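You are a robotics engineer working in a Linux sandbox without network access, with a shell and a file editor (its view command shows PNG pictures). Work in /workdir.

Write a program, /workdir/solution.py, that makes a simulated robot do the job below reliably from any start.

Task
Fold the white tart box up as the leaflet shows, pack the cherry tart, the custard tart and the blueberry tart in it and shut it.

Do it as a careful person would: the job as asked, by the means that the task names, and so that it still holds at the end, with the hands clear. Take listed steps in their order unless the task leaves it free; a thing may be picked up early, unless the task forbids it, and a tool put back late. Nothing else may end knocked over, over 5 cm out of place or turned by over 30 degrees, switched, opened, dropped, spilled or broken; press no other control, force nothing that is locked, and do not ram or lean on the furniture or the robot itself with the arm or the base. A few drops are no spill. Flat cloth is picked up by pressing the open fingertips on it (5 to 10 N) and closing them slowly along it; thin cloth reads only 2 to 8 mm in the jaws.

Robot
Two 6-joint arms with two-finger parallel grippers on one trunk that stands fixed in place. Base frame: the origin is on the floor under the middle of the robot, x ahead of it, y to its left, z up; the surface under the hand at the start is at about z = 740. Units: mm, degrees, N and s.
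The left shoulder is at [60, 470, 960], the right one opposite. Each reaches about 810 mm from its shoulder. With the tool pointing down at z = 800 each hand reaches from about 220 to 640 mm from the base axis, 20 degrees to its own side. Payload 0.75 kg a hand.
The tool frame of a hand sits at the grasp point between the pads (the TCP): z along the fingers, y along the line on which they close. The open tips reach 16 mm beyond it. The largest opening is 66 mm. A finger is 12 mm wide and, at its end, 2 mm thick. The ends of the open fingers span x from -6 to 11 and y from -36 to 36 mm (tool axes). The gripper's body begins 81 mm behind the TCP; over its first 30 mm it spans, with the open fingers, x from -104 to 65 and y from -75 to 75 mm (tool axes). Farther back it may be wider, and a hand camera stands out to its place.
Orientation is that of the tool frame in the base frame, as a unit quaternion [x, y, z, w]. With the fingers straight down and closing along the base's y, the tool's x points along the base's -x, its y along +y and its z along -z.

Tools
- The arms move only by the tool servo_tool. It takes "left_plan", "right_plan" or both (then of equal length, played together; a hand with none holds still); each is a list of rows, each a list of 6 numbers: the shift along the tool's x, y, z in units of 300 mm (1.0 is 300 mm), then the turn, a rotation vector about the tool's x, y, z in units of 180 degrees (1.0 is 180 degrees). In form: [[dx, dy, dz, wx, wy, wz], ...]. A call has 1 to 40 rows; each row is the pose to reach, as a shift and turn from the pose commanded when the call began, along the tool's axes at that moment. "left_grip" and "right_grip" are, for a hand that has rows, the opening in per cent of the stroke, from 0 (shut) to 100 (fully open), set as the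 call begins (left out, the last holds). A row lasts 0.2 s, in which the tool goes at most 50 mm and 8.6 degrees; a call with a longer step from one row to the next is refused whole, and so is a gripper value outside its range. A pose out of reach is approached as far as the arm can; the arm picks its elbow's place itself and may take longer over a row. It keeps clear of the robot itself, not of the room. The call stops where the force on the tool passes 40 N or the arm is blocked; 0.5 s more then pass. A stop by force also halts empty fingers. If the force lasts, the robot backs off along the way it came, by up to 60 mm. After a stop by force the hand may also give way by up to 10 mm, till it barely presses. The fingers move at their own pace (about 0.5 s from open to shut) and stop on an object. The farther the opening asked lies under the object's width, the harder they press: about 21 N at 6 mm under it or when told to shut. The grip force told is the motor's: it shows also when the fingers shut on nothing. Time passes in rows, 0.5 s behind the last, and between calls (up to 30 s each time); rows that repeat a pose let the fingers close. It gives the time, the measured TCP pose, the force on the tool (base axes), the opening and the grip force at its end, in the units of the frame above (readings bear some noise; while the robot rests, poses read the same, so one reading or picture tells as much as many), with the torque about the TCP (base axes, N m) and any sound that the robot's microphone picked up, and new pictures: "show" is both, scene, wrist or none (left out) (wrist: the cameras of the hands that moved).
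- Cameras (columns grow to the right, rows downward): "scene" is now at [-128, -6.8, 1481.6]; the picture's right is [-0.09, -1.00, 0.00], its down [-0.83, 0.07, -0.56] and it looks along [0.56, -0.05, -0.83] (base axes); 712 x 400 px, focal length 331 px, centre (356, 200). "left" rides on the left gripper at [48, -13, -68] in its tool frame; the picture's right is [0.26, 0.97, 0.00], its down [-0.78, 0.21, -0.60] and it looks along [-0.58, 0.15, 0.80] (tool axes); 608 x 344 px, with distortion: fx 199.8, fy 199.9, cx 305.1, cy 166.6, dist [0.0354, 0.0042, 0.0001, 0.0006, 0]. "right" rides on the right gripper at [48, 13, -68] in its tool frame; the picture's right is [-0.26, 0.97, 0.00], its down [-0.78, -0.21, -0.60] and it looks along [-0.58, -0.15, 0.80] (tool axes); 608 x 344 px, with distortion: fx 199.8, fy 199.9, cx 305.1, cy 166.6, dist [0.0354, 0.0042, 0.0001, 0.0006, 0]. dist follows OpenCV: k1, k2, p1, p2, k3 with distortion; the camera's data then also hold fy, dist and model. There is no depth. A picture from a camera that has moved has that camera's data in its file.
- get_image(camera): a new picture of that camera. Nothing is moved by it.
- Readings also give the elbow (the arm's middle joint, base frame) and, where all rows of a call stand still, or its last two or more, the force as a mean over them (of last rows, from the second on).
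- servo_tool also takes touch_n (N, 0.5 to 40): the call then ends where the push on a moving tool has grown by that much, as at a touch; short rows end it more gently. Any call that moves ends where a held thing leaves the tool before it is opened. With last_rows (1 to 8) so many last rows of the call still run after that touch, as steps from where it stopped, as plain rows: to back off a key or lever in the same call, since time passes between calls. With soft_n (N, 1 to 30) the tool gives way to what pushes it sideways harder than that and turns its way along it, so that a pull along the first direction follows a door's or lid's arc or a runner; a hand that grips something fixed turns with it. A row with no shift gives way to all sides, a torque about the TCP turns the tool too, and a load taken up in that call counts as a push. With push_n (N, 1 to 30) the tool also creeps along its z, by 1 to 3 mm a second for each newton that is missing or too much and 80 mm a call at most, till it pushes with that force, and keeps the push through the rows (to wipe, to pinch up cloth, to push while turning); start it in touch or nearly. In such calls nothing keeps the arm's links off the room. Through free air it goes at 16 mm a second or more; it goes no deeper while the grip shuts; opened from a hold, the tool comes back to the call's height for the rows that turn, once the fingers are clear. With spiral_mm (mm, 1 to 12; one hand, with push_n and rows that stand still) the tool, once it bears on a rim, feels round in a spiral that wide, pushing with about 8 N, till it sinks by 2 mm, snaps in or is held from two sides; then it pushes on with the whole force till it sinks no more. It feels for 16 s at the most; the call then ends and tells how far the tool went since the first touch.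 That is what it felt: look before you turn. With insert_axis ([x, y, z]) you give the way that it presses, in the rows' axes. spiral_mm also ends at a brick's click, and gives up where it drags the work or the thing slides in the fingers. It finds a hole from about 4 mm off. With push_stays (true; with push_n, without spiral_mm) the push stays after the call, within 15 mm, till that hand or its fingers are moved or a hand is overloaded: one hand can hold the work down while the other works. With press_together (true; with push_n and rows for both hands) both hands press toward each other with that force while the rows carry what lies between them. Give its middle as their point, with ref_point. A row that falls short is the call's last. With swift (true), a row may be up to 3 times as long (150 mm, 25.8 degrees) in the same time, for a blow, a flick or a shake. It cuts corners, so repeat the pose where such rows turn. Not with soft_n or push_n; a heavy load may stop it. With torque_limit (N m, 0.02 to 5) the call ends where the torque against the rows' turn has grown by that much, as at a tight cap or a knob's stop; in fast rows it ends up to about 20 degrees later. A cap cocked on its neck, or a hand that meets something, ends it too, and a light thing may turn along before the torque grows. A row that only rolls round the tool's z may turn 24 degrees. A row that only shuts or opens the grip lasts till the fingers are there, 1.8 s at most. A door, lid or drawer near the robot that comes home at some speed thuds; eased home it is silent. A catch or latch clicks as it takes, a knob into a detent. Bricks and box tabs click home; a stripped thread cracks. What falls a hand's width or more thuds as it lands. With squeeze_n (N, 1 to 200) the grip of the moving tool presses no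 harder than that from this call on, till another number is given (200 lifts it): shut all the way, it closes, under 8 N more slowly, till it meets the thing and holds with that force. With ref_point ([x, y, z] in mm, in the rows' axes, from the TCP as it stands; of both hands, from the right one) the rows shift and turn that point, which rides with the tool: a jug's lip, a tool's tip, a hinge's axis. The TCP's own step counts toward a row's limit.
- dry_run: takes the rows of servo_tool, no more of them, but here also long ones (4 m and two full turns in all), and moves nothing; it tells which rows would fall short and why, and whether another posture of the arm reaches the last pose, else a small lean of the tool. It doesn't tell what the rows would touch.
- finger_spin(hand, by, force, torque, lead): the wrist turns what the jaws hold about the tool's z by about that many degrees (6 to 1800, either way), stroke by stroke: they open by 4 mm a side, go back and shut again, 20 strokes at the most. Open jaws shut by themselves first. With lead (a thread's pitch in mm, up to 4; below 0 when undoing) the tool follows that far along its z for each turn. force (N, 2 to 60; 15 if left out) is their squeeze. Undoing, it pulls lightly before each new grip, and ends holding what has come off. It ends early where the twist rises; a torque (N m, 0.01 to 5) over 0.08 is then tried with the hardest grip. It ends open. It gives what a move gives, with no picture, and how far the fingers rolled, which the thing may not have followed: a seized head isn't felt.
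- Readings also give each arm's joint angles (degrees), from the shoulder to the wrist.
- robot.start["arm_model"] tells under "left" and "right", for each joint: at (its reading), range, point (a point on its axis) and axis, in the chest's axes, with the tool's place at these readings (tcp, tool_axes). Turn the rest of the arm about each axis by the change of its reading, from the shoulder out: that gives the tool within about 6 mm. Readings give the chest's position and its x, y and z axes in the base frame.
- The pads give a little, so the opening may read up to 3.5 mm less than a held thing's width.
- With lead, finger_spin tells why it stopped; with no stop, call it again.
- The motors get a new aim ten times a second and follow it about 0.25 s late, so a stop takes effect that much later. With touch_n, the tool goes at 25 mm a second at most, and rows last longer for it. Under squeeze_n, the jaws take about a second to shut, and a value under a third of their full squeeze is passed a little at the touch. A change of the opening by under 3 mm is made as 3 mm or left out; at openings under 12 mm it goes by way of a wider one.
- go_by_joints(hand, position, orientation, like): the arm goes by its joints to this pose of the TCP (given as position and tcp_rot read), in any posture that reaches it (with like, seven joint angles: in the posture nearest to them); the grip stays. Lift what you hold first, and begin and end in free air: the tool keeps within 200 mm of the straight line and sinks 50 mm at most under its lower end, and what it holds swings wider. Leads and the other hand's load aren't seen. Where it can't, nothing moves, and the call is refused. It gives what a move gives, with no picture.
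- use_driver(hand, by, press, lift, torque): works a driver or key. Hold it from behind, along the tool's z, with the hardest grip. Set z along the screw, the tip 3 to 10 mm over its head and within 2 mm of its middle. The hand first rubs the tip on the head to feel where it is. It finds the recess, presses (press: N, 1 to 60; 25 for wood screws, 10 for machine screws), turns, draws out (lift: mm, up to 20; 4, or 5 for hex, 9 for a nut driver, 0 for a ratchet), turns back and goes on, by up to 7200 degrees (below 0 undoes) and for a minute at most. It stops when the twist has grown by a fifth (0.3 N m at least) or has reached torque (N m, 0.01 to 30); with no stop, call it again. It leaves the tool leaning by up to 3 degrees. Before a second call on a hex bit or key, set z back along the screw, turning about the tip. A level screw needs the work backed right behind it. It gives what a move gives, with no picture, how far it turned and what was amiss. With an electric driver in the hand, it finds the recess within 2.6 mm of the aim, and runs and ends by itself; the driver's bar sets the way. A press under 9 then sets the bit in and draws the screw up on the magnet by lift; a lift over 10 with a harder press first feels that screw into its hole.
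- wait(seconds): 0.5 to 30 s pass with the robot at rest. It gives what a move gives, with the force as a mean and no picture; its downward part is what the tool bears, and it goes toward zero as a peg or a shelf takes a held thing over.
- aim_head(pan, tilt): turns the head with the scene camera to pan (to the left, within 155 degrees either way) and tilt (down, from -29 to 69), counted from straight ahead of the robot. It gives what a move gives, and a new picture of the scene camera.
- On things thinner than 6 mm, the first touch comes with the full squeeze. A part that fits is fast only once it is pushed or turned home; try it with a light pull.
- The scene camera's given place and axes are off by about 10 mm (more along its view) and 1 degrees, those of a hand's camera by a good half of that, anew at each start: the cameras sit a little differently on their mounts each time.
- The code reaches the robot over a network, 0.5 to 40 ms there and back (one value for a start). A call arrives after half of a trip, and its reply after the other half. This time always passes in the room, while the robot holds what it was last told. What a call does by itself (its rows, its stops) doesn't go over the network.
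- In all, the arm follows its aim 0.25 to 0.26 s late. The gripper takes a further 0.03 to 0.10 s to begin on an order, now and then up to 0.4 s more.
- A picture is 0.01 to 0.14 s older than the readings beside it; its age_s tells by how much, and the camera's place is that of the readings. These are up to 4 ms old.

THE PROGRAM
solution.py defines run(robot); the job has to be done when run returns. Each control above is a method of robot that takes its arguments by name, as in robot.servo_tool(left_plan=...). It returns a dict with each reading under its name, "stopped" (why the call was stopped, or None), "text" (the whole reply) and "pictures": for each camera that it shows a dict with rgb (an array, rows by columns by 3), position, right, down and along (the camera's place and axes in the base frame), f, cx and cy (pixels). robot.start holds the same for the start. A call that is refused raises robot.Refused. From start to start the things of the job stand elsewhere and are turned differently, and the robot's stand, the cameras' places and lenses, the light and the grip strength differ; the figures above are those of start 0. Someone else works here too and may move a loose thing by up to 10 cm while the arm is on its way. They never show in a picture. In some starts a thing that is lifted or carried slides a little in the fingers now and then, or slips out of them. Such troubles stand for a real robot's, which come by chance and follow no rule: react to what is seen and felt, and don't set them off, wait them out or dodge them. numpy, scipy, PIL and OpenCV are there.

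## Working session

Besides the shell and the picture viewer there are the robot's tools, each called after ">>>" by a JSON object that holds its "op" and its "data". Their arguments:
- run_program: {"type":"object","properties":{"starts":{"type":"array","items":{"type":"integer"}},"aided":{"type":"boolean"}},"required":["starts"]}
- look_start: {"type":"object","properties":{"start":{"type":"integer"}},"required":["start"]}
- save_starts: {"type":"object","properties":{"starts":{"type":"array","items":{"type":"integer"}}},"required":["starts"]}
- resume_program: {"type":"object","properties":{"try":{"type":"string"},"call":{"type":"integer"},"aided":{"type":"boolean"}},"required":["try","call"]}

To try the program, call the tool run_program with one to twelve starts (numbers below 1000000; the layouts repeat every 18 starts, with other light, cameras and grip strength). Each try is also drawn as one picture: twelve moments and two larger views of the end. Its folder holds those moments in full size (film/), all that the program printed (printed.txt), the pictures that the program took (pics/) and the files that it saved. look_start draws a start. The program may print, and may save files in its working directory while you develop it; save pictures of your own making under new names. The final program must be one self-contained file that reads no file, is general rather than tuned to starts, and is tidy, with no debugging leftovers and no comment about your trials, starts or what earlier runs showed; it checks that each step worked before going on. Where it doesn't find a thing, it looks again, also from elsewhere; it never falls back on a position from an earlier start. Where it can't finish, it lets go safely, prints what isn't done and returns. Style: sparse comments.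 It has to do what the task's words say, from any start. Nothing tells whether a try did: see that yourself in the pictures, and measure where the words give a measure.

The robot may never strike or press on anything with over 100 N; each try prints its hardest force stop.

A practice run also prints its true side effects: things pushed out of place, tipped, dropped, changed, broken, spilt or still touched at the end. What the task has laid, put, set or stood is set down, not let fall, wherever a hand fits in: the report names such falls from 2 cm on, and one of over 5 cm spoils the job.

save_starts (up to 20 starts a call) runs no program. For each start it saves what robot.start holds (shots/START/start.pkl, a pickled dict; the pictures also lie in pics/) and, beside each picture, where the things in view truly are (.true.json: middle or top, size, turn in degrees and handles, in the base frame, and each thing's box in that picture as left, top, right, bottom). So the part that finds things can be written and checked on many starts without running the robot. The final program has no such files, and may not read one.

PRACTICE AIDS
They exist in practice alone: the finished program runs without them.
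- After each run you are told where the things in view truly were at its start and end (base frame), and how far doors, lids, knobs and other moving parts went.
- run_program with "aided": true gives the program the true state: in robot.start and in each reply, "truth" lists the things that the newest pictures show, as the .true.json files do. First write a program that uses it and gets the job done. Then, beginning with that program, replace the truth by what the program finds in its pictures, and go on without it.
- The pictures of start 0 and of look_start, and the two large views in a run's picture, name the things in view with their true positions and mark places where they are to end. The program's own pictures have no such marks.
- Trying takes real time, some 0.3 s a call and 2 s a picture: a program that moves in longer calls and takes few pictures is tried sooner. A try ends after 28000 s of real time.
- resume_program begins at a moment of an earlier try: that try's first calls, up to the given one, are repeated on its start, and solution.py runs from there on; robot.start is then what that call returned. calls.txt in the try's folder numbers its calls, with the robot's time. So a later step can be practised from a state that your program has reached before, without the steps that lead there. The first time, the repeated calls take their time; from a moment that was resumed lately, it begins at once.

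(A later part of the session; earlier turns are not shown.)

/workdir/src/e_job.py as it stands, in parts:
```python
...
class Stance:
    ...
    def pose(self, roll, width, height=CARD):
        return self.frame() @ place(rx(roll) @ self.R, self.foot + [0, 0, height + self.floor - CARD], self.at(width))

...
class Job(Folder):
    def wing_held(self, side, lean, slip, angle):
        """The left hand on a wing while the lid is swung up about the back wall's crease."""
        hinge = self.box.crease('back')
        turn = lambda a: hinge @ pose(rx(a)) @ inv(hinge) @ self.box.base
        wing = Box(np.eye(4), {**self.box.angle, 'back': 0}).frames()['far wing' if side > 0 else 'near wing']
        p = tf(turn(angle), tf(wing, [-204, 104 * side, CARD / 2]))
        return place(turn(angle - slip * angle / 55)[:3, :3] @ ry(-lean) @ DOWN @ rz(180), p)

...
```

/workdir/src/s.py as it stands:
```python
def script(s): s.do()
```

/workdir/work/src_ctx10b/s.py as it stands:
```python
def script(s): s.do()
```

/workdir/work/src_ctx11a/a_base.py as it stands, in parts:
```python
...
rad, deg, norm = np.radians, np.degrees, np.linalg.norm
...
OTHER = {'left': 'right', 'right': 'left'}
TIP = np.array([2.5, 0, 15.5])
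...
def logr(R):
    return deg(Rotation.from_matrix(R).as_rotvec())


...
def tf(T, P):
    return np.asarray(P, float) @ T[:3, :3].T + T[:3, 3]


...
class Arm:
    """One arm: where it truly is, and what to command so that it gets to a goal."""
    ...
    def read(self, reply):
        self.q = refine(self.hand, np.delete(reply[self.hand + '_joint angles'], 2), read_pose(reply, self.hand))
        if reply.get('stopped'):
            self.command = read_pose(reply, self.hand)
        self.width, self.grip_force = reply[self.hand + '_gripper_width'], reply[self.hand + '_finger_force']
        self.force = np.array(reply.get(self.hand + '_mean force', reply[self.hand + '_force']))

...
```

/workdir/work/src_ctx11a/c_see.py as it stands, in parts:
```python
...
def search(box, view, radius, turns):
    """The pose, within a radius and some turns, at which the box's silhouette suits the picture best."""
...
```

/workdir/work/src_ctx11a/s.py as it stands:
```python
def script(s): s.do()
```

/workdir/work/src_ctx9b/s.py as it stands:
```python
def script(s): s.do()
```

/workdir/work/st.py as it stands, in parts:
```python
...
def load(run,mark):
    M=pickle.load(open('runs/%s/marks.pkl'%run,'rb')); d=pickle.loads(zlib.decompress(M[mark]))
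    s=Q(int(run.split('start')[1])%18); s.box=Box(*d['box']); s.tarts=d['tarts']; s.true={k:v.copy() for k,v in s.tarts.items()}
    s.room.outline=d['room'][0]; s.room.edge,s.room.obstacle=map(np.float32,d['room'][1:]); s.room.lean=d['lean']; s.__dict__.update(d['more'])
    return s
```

```bash
cd /workdir && cat > work/i1.py <<'P'
exec(open('work/hd.py').read())
L=pickle.load(open('runs/079_start72/log.pkl','rb'))
for i in (492,493,494,495,496,502,503):
    print(i,L[i]['call'],L[i]['text'].split('\n')[0][:400]); print('   ',L[i]['right_position'],L[i]['left_position'])
for i in list(range(455,575)):
    e=L[i]
    if 'right_position' not in e: continue
    A=Arm('right'); A.cal=e['cal']['right']; A.read(e)
    g=e['goal']['right']
    print(i,e['call'][:5],(tf(A.pose,TIP)-tf(g,TIP)).round(),logr(A.pose[:3,:3]@g[:3,:3].T).round(1),end=' | ' if i%2 else '\n')
P
OMP_NUM_THREADS=1 python3 work/i1.py; sed -n 490,497p runs/079_start72/calls.txt | cut -c1-400
```

```text
492 servo_tool clock: 877.2
    [428.9, -127.1, 796.1] [386.0, 35.5, 752.2]
493 wait clock: 881.8
    [428.9, -126.8, 795.2] [386.0, 35.5, 752.2]
494 servo_tool clock: 883.7
    [427.7, -126.5, 800.7] [385.9, 35.3, 752.2]
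495 servo_tool clock: 884.4
    [427.7, -126.5, 800.8] [386.0, 35.4, 752.3]
496 servo_tool clock: 885.8
    [427.4, -123.5, 803.5] [386.0, 35.4, 752.3]
502 servo_tool clock: 896.2
    [422.9, -91.6, 776.1] [386.9, 35.9, 752.1]
503 servo_tool clock: 896.9
    [422.9, -91.7, 776.1] [386.9, 36.0, 752.2]
455 servo [1. 0. 1.] [ 0.1 -0.1 -0.4] | 456 servo [ 1.  1. -1.] [ 0.  -0.1 -0.1]
459 servo [2. 1. 0.] [ 0.2 -0.4 -0.2] | 460 servo [-0. -1.  0.] [ 0.   0.1 -0. ]
461 servo [-0. -1.  1.] [ 0.   0.1 -0. ] | 462 servo [-0. -1.  1.] [ 0.   0.1 -0. ]
463 servo [ 0. -1.  1.] [ 0.  -0.1 -0. ] | 464 servo [ 0. -1.  1.] [ 0.  -0.1 -0. ]
465 servo [ 0. -1.  1.] [ 0.  -0.1 -0. ] | 468 servo [ 0. -1.  1.] [ 0.  -0.1 -0. ]
469 servo [ 0. -1.  1.] [ 0.  -0.1 -0. ] | 470 servo [ 0. -1.  1.] [ 0.  -0.1 -0. ]
471 servo [ 0. -0.  0.] [ 0.  -0.1  0.1] | 472 servo [-0. -1. -1.] [-0.3  0.2  0.3]
475 servo [ 0. -1.  0.] [-0.   0.1 -0.1] | 476 servo [ 0. -1. -0.] [-0.2  0.2 -0.3]
477 servo [-0. -0.  0.] [-0.3  0.3 -0.2] | 478 servo [ 1. -2. -1.] [-0.3  0.  -0.4]
479 servo [ 1. -4. -2.] [-0.2  0.   0. ] | 480 servo [ 5. -7. -1.] [-0.3 -0.  -0.9]
481 servo [ 4. -8. -3.] [-0.6  0.1 -0.8] | 482 servo [ 2. -6. -3.] [-0.7  0.  -0.2]
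483 servo [ 6. -6. -2.] [-0.4 -0.1 -1.1] | 484 servo [ 6. -9. -1.] [-0.5  0.  -1. ]
485 servo [  8. -10.   2.] [-0.  -0.5 -0.6] | 486 servo [ 9. -6.  5.] [ 0.5 -0.3 -1.3]
487 servo [ 9. -4.  7.] [ 0.6 -0.8 -1.1] | 488 servo [ 8. -3.  6.] [ 0.4 -0.7 -1. ]
489 servo [ 8. -2.  7.] [ 0.5 -0.5 -1. ] | 490 servo [ 8. -2.  6.] [ 0.4 -0.6 -0.9]
491 servo [ 8. -3.  3.] [ 0.1 -0.4 -1.1] | 492 servo [ 8. -8. -2.] [-0.7 -0.2 -1.2]
493 wait [ 8. -8. -3.] [-0.7 -0.2 -1.3] | 494 servo [ 7. -5.  3.] [ 0.4 -0.1 -0.9]
495 servo [ 7. -5.  3.] [ 0.3 -0.1 -0.9] | 496 servo [ 6. -2.  5.] [ 0.3 -0.8 -0.5]
497 servo [7. 1. 9.] [ 0.8 -1.3 -0.4] | 498 servo [ 6.  1. 11.] [ 0.8 -1.1 -0.5]
499 servo [ 6.  3. 11.] [ 0.8 -1.4 -0. ] | 500 servo [ 7.  3. 13.] [ 0.9 -1.3  0.2]
501 servo [ 6.  3. 11.] [ 0.7 -1.2 -0. ] | 502 servo [ 7.  3. 13.] [ 0.6 -1.2 -0. ]
503 servo [ 7.  3. 13.] [ 0.6 -1.2 -0. ] | 504 servo [ 7.  4. 13.] [ 0.9 -1.3 -0. ]
505 servo [ 7.  6. 13.] [ 1.6 -1.6  0.1] | 506 servo [ 6.  8. 12.] [ 1.6 -1.6  0. ]
507 servo [ 6.  7. 12.] [ 1.4 -1.4 -0.1] | 508 servo [ 6.  7. 14.] [ 1.5 -1.5  0. ]
509 servo [ 7.  7. 14.] [ 1.6 -1.6  0.1] | 510 servo [ 6.  7. 14.] [ 1.6 -1.4  0.1]
511 servo [ 7.  7. 14.] [ 1.5 -1.6  0.1] | 512 servo [ 6.  3. 13.] [ 0.9 -1.1  0. ]
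513 servo [ 4.  5. 12.] [ 1.1 -1.   0. ] | 514 servo [ 1.  3. 11.] [ 1.  -0.9  0. ]
517 servo [1. 3. 5.] [ 0.6 -0.7  0.2] | 518 servo [1. 2. 3.] [ 1.3 -1.3  0. ]
519 servo [2. 2. 3.] [ 1.3 -1.3  0. ] | 520 servo [2. 2. 3.] [ 1.3 -1.3  0. ]
521 servo [2. 2. 3.] [ 1.2 -1.3 -0.1] | 522 servo [1. 2. 3.] [ 1.1 -1.1  0. ]
523 servo [0. 2. 9.] [ 1.  -0.5 -0.2] | 526 servo [0. 4. 6.] [ 0.6 -0.4  0.1]
527 servo [1. 2. 5.] [ 0.2 -0.5  0.1] | 528 servo [-0.  3.  5.] [ 0.3 -0.3  0.1]
529 servo [1. 4. 5.] [ 0.7 -0.7 -0. ] | 530 servo [-0.  3.  1.] [ 0.4 -0.1  0.1]
531 servo [-1.  2.  1.] [ 0.2  0.1 -0.7] | 532 servo [-1.  2.  0.] [ 0.   0.2 -0.8]
533 servo [1. 3. 8.] [ 0.3 -0.6  0.3] | 534 servo [0. 1. 7.] [ 0.5 -0.7 -0.1]
535 servo [1. 1. 5.] [ 0.3 -0.5 -0. ] | 536 servo [-1.  2.  1.] [ 0.6 -0.2  0.2]
538 servo [ 1.  1. -0.] [ 0.5 -0.3 -0.1]
539 servo [-0.  2.  5.] [ 0.3 -0.2 -0.1] | 542 servo [1. 2. 3.] [ 0.  -0.3 -0.2]
543 servo [-1.  2.  1.] [ 0.  -0.1  0.3] | 544 servo [-1.  2.  1.] [ 0.  -0.   0.1]
545 servo [0. 3. 2.] [ 0.3 -0.3  0.3] | 546 servo [1. 4. 1.] [ 0.8 -0.1 -0.3]
547 servo [1. 2. 1.] [ 0.2  0.1 -1.1] | 548 servo [1. 2. 1.] [ 0.2  0.1 -1.2]
549 servo [1. 2. 1.] [ 0.2  0.1 -1.2] | 550 servo [1. 0. 4.] [-0.  -0.5  0.3]
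551 servo [-0.  1.  3.] [ 0.1 -0.4  0.3] | 552 servo [0. 2. 2.] [ 0.3 -0.2 -0.2]
553 servo [-0.  0. -1.] [0.4 0.2 0.1] | 555 servo [ 1. -1. -0.] [ 0.5 -0.2 -0.3] | 556 servo [-0.  1.  2.] [ 0.2  0.1 -0.2]
559 servo [1. 3. 2.] [ 0.3 -0.2  0.2] | 560 servo [1. 1. 2.] [ 0.1 -0.5  0.1]
561 servo [-2.  0.  0.] [-0.1  0.   0.1] | 562 servo [0. 2. 2.] [ 0.2 -0.2  0. ]
563 servo [1. 3. 1.] [ 0.6  0.1 -0.6] | 564 servo [1. 2. 0.] [ 0.2  0.4 -1.7]
565 servo [1. 1. 0.] [ 0.2  0.6 -1.8] | 566 servo [1. 1. 0.] [ 0.2  0.6 -1.8]
567 servo [1. 0. 2.] [-0.2 -0.5  0.1] | 568 servo [-0.  2.  2.] [ 0.1 -0.4  0.3]
569 servo [-1.  0. -1.] [-0.2  0.1  0.2] | 570 servo [-1. -1. -2.] [0.1 0.3 0.1]
572 servo [ 0. -1. -1.] [ 0.1 -0.1 -0.2]
573 servo [-0. -0.  1.] [-0.  -0.  -0.1] | 490 873.6 s servo_tool
491 875.7 s servo_tool
492 877.2 s servo_tool
493 881.8 s wait
494 883.7 s servo_tool
495 884.4 s servo_tool
496 885.8 s servo_tool
497 887.3 s servo_tool
```

```bash
cd /workdir && cat > work/i1.py <<'P'
exec(open('work/hd.py').read())
L=pickle.load(open('runs/079_start72/log.pkl','rb'))
for i in (494,502):
    print(i,L[i]['stopped'])
for i in range(474,516):
    e=L[i]
    if 'right_position' in e: print(i,np.array(e['right_joint angles']),[l[:150] for l in e['text'].split('\n') if not l.startswith(('stops so','clock','left_','right_','chest','head','left joints','right joints','scene','left cam','right cam'))])
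P
OMP_NUM_THREADS=1 python3 work/i1.py
cat > work/i2.py <<'P'
exec(open('work/hd.py').read())
import glob,re
# miss of the right hand at the end of the curl (free air) and at the following park
for run in sys.argv[1:]:
  for d in sorted(glob.glob('runs/%s_*'%run)):
    L=pickle.load(open(d+'/log.pkl','rb')); t=open(d+'/printed.txt').read()
    m=re.search(r'# (\d+) .*fro=9\d top=(\d+) inn=(\d+)',t)
    if not m: continue
    k=int(m.group(1)); out=[]
    for i in (k-20,k-17,k-12,k-6,k-1,k+3):
        e=L[i]
        if 'right_position' not in e: continue
        A=Arm('right'); A.cal=e['cal']['right']; A.read(e); g=L[i+1]['goal']['right'] if 0 else e['goal']['right']
        out.append('%s%s'%((tf(A.pose,TIP)-tf(g,TIP)).round().astype(int),logr(A.pose[:3,:3]@g[:3,:3].T).round(1) if i>k-2 else ''))
    print(d[5:],m.group(2),*out,[i-k for i in range(k-45,k) if L[i].get('stopped')])
P
OMP_NUM_THREADS=1 python3 work/i2.py 079 075
```

```text
494 stopped in row 5 (right hand): the held thing left the tool; the commanded pose is now the measured one
502 stopped in row 2 (right hand): the held thing left the tool; the commanded pose is now the measured one
475 [ 11.7  40.4   0.  107.1  63.3  48.2 -51.9] []
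476 [ 11.8  40.5   0.  107.   63.3  48.2 -51.8] []
477 [ 11.8  40.5   0.  107.   63.2  48.2 -51.5] []
478 [ 15.1  40.7   0.  106.6  65.3  46.4 -50.4] []
479 [ 18.2  34.6   0.  106.8  62.7  47.6 -42.7] []
480 [ 21.1  41.7   0.  104.4  68.6  43.6 -47.2] []
481 [ 26.7  35.9   0.  102.9  65.3  43.2 -35.9] []
482 [ 27.3  34.9   0.  102.7  64.2  43.6 -34.4] []
483 [ 28.   34.9   0.  102.   64.4  43.1 -33. ] []
484 [ 28.3  35.1   0.  101.7  64.3  43.  -32.6] []
485 [ 28.7  35.9   0.  101.   65.3  42.7 -33.9] []
486 [ 29.4  37.1   0.  100.4  67.   42.  -34.4] []
487 [ 29.2  36.6   0.  100.7  66.9  42.1 -34.7] []
488 [ 29.4  36.1   0.  100.6  66.   42.3 -33.5] []
489 [ 29.3  36.    0.  100.6  66.1  42.5 -33.6] []
490 [ 29.3  36.1   0.  100.6  66.2  42.4 -33.9] []
491 [ 29.3  36.4   0.  100.7  66.2  42.1 -33.8] []
492 [ 29.   36.8   0.  100.8  65.3  41.9 -33.4] []
493 [ 29.   36.8   0.  100.9  65.6  41.8 -33.7] []
494 [ 28.8  36.3   0.  101.1  66.1  42.7 -34.3] ['stopped in row 5 (right hand): the held thing left the tool; the commanded pose is now the measured one']
495 [ 28.8  36.3   0.  101.1  66.1  42.7 -34.2] []
496 [ 29.2  35.9   0.  101.   66.1  42.5 -34.4] []
497 [ 31.3  35.    0.   99.6  59.1  39.9 -26.8] []
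498 [38.5 35.4  0.  91.6 27.8 40.1  6. ] []
499 [47.1 43.   0.  76.4 -0.4 55.4 33.2] []
500 [46.7 43.8  0.  76.8 -0.3 54.1 32.5] []
501 [46.7 44.4  0.  77.4 -0.4 53.2 32.7] []
502 [46.3 44.3  0.  77.6 -0.4 53.1 32.5] ['stopped in row 2 (right hand): the held thing left the tool; the commanded pose is now the measured one']
503 [46.3 44.3  0.  77.6 -0.4 53.1 32.4] []
504 [46.3 44.2  0.  77.6 -0.4 53.  32.4] []
505 [46.  43.5  0.  79.   0.1 51.5 31.7] []
506 [46.  43.5  0.  79.1  0.1 51.5 31.8] []
507 [46.  43.5  0.  79.   0.1 51.9 31.8] []
508 [45.9 43.5  0.  79.1  0.1 51.6 31.7] []
509 [45.9 43.5  0.  79.2  0.1 51.5 31.6] []
510 [45.9 43.5  0.  79.2  0.2 51.5 31.6] []
511 [45.9 43.5  0.  79.2  0.  51.5 31.6] []
512 [45.7 43.4  0.  79.2 -0.1 52.4 31.6] []
513 [46.2 43.4  0.  79.1  0.  52.3 32. ] []
514 [46.2 35.4  0.  76.9  0.1 62.6 32. ] []
079_start72 70 [ 7 -5  3] [ 6  1 11] [ 7  3 13] [ 7  7 14] [ 1  3 11][ 1.  -0.9  0. ] [1 2 3][ 1.3 -1.3  0. ] [-21, -13]
079_start73 80 [ 7 -3  6] [ 7 -7 -1] [1 1 1] [2 1 4] [ 1 -1  0][-0.2 -0.1  0.1] [-2  1 -1][ 0.3 -0.   0.3] []
079_start74 80 [ 1 -6 -3] [ 2 -2  5] [ 4  5 10] [ 4  4 11] [0 1 6][ 0.3 -0.6 -0.1] [-1  2  2][ 0.4 -0.4 -0.3] [-11]
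079_start75 80 [1 1 4] [2 3 5] [2 2 7] [-2  0  3] [-4  1 -2][1.1 0.4 0.2] [-17, -8]
079_start76 77 [ 2 -3  3] [3 0 2] [4 1 3] [4 1 6] [3 3 2][ 0.2 -0.7 -0. ] [ 1  0 -1][0.4 0.3 0.2] [-21, -14]
079_start77 80 [ 7 -6  3] [3 0 6] [3 1 9] [ 4  1 13] [-1  1  5][ 0.8  0.1 -0.1] [-3  1 -1][ 1.1 -0.2 -0. ] [-21, -15]
079_start78 81 [ 7 -7 -2] [ 6 -5  1] [1 1 4] [5 3 6] [ 5  3 11][ 0.8 -0.9 -0.3] [ 0 -1  3][ 0.6 -0.5 -0.1] [-12, -7]
079_start79 80 [3 1 6] [3 4 7] [4 6 9] [ 3  4 11] [ 1 -2  5][ 0.2 -0.5 -0.2] [2 0 1][ 0.5 -0.4 -0.1] [-25, -18, -15, -11]
079_start80 77 [5 0 6] [4 3 5] [4 2 8] [3 3 9] [0 2 4][ 0.6 -0.5 -0.3] [0 4 0][ 1.1 -0.5  0.2] [-23, -16, -13]
079_start81 80 [ 5 -2  7] [3 3 8] [4 2 9] [4 2 9] [0 1 5][ 0.7 -0.2  0.1] [-2  2 -2][ 1.  -0.2  0.1] [-23, -17, -14, -11]
079_start82 82 [ 7 -3  6] [ 7 -9 -4] [2 0 3] [1 1 1] [-1  1  5][ 0.9 -0.5 -0.2] [-2  0 -3][ 0.8 -0.2  0.1] [-7]
079_start83 80 [ 2 -4  2] [ 5 -1  6] [2 5 8] [3 3 9] [2 2 7][ 0.6 -0.7  0.1] [0 0 0][ 0.6 -0.1  0.1] [-41, -21, -11]
075_start57 80 [ 5 -3  2] [ 4 -3  2] [4 2 7] [2 2 5] [1 2 2][ 0.4 -0.7 -0.3] [-4 -1 -2][0.4 0.2 0.1] [-13]
075_start61 78 [ 7 -8 -4] [ 3 -1  3] [1 2 4] [2 0 5] [4 2 9][ 1.1 -0.9 -0.1] [0 0 1][ 1.  -0.7  0.2] [-11]
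075_start63 80 [ 8 -9 -3] [ 7 -2  4] [1 3 3] [2 1 9] [-1  0  5][ 0.6 -0.   0.3] [-3  2 -1][ 0.9 -0.1  0.1] [-14]
075_start64 80 [ 5 -1  5] [4 3 4] [3 1 5] [3 2 8] [2 1 4][ 0.2 -0.3 -0.1] [-2 -1  1][ 0.8  0.1 -0.1] [-23, -17, -14]
075_start65 80 [6 0 8] [ 7  2 12] [ 6  2 10] [ 5  2 11] [3 4 9][ 0.8 -0.9 -0.3] [0 0 3][ 1.  -0.8  0. ] [-23, -16, -13]
075_start66 80 [ 5 -1  6] [2 2 5] [3 4 7] [3 1 8] [0 1 5][ 0.6 -0.2 -0.1] [-2  1  0][ 1.  -0.   0.2] [-31, -23, -16, -11]
075_start67 76 [ 3 -4  3] [ 3 -2  3] [4 2 4] [5 1 8] [ 3 -1  2][-0.3 -0.5 -0.2] [ 0 -1  1][ 0.1  0.3 -0.1] [-21, -14]
075_start69 76 [ 5 -2  4] [0 1 3] [3 1 9] [ 3  1 10] [-1  2  5][ 0.7 -0.2  0.2] [-2  2 -1][ 1.3 -0.6  0.2] [-17, -13]
075_start70 80 [ 9 -7 -2] [5 0 5] [0 4 6] [ 0  5 10] [-1  4  5][ 0.6 -0.6  0.1] [-1  2 -1][ 1.1 -0.3  0.4] [-15]
```

```bash
cd /workdir && cat > work/i3.py <<'P'
exec(open('work/hd.py').read())
import glob,re
def miss(e,h):
    A=Arm(h); A.cal=e['cal'][h]; A.read(e); g=e['goal'][h]
    return '%s%s'%((tf(A.pose,TIP)-tf(g,TIP)).round().astype(int),logr(A.pose[:3,:3]@g[:3,:3].T).round(1))
for d in sorted(glob.glob('runs/079_*'))[:7]:
    L=pickle.load(open(d+'/log.pkl','rb'))
    for i,e in enumerate(L):
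        if e.get('stopped'):
            h='left' if 'left hand' in e['stopped'] else 'right'; o=OTHER[h]
            p=[x for x in L[:i] if 'left_position' in x][-1]
            nxt=[(j,x) for j,x in enumerate(L) if j>i and 'left_position' in x and tf(x['goal'][h],TIP)[2]>815 and norm(x[h+'_force'])<4][:2]
            print(d[-2:],i,h[0],'force' if 'force' in e['stopped'] else 'left ','other moved',np.subtract(e[o+'_position'],p[o+'_position']),'F%.0f'%norm(p[o+'_force']),*['%d %s'%(j-i,miss(x,h)) for j,x in nxt])
P
OMP_NUM_THREADS=1 python3 work/i3.py
```

```text
72 494 r left  other moved [-0.1 -0.2  0. ] F19 20 [ 1  3 11][ 1.  -0.9  0. ] 23 [1 3 5][ 0.6 -0.7  0.2]
72 502 r left  other moved [ 0.5  0.1 -0.2] F13 12 [ 1  3 11][ 1.  -0.9  0. ] 15 [1 3 5][ 0.6 -0.7  0.2]
72 633 l left  other moved [0. 0. 0.] F1 10 [-1 -2 -1][-0.6  0.1  0.1] 13 [ 0 -1  0][-0.4 -0.1  0.1]
72 659 l left  other moved [0. 0. 0.] F1 12 [ 2 -2  2][-0.3 -0.4  0.1] 15 [-1  0  0][-0.3 -0.1  0.1]
72 766 l left  other moved [0. 0. 0.] F1 7 [ 0 -1  1][ 0.3  0.  -0.6] 10 [ 0 -1  0][ 0.3 -0.   0. ]
73 100 l force other moved [0. 0. 0.] F1 2 [ 2 -3 10][-1.1 -0.9  0.1] 3 [-1 -2  1][-1.1 -0.7  0.2]
73 542 l left  other moved [0. 0. 0.] F2 7 [-3 -3  1][-0.1 -0.  -0.6] 10 [-2 -1  0][ 0.4  0.  -0.2]
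74 467 r left  other moved [0.4 0.  0. ] F19 18 [2 3 8][ 0.8 -0.9 -0.3] 21 [2 3 8][ 0.9 -0.8  0.1]
74 470 r left  other moved [0.4 0.7 0. ] F15 15 [2 3 8][ 0.8 -0.9 -0.3] 18 [2 3 8][ 0.9 -0.8  0.1]
74 473 r left  other moved [0.4 0.6 0. ] F11 12 [2 3 8][ 0.8 -0.9 -0.3] 15 [2 3 8][ 0.9 -0.8  0.1]
74 509 r left  other moved [0.5 0.3 0. ] F12 10 [0 1 6][ 0.3 -0.6 -0.1] 13 [1 2 6][ 0.4 -0.6 -0.2]
74 589 l left  other moved [0. 0. 0.] F1 10 [ 0  0 -3][-0.3  0.5 -0.2] 13 [ 2  0 -2][0.1 0.4 0.1]
74 617 l left  other moved [0. 0. 0.] F1 10 [-2 -1  1][-0.5 -0.3  0. ] 13 [-2  0  2][-0.3 -0.4  0.3]
74 774 l left  other moved [0.  0.  0.1] F1 7 [ 3 -2  3][ 0.3 -0.4 -0.1] 10 [ 2 -1  2][ 0.2 -0.8 -0.2]
75 316 l force other moved [0. 0. 0.] F1 1 [ 3 -1 12][-0.6 -0.8  0.5] 2 [ 4 -2 15][-1.  -1.4  0.1]
75 490 r left  other moved [ 0.1 -0.1  0.2] F16 12 [-1  0  2][ 0.4 -0.  -0.1] 13 [-5  0 -3][1.1 0.6 0.2]
75 499 l force other moved [-0.1 -0.2  0. ] F5 6 [-2 -1 -1][-0.1 -0.  -0.2] 7 [-2  0 -3][-0.7  0.5 -0. ]
75 569 l left  other moved [0.1 0.  0. ] F1 7 [-2 -1  0][-0.4 -0.2 -0. ] 10 [ 0  0 -1][ 0.1 -0.1  0. ]
75 642 l force other moved [0. 0. 0.] F1 2 [-2 -2  2][ 0.1  0.1 -0.1] 3 [ 1 -2  2][-0.8  0.3  0. ]
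75 660 l force other moved [0. 0. 0.] F2 2 [-1 -2 -3][-0.1  0.3 -0.3] 3 [ 1 -2 -3][-0.9  0.5 -0.2]
76 319 r left  other moved [ 0.   0.  -0.8] F2 6 [ 2  5 11][ 1.  -0.8  0.3] 10 [ 3  5 12][ 1.1 -1.   0.3]
76 453 r left  other moved [-0.3 -0.3  0.2] F16 20 [3 3 2][ 0.2 -0.7 -0. ] 23 [-1  1 -1][-0.3  0.   0.2]
76 460 r left  other moved [-0.2 -0.2  0.2] F21 13 [3 3 2][ 0.2 -0.7 -0. ] 16 [-1  1 -1][-0.3  0.   0.2]
76 592 l left  other moved [0. 0. 0.] F1 10 [-5 -1  2][-0.1  0.3 -0.1] 13 [-3  1 -2][ 0.4  0.5 -0. ]
77 141 l force other moved [0. 0. 0.] F0 7 [ 2 -2  5][-0.6 -0.8  0.1] 10 [ 2 -2  3][-0.4 -0.4 -0.2]
77 478 r left  other moved [-0.1 -0.2  0. ] F21 20 [-1  1  5][ 0.8  0.1 -0.1] 23 [-2 -1 -2][ 0.1  0.3 -0.5]
77 484 r left  other moved [ 0.   0.  -0.1] F15 14 [-1  1  5][ 0.8  0.1 -0.1] 17 [-2 -1 -2][ 0.1  0.3 -0.5]
77 570 l left  other moved [0. 0. 0.] F1 7 [ 0 -3  0][-0.1 -0.1 -0.4] 10 [ 0 -1 -1][ 0.2  0.1 -0. ]
77 640 l left  other moved [0. 0. 0.] F1 7 [1 0 0][ 0.3 -0.1  0.1] 10 [-1 -1  0][ 0.1  0.  -0. ]
77 694 l left  other moved [0. 0. 0.] F1 7 [ 0 -2  1][-0.3 -0.5 -0.4] 10 [ 0 -1  1][-0.4  0.1 -0.4]
78 453 r left  other moved [ 0.  -0.1  0.3] F21 11 [ 5  3 11][ 0.8 -0.9 -0.3] 14 [2 0 4][ 0.2 -0.3 -0.3]
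78 458 r left  other moved [0.1 0.2 0.5] F16 6 [ 5  3 11][ 0.8 -0.9 -0.3] 9 [2 0 4][ 0.2 -0.3 -0.3]
78 683 l left  other moved [0. 0. 0.] F1 7 [-1  0  0][ 0.1 -0.3 -0.2] 10 [-1  0  0][ 0.1  0.3 -0.5]
```

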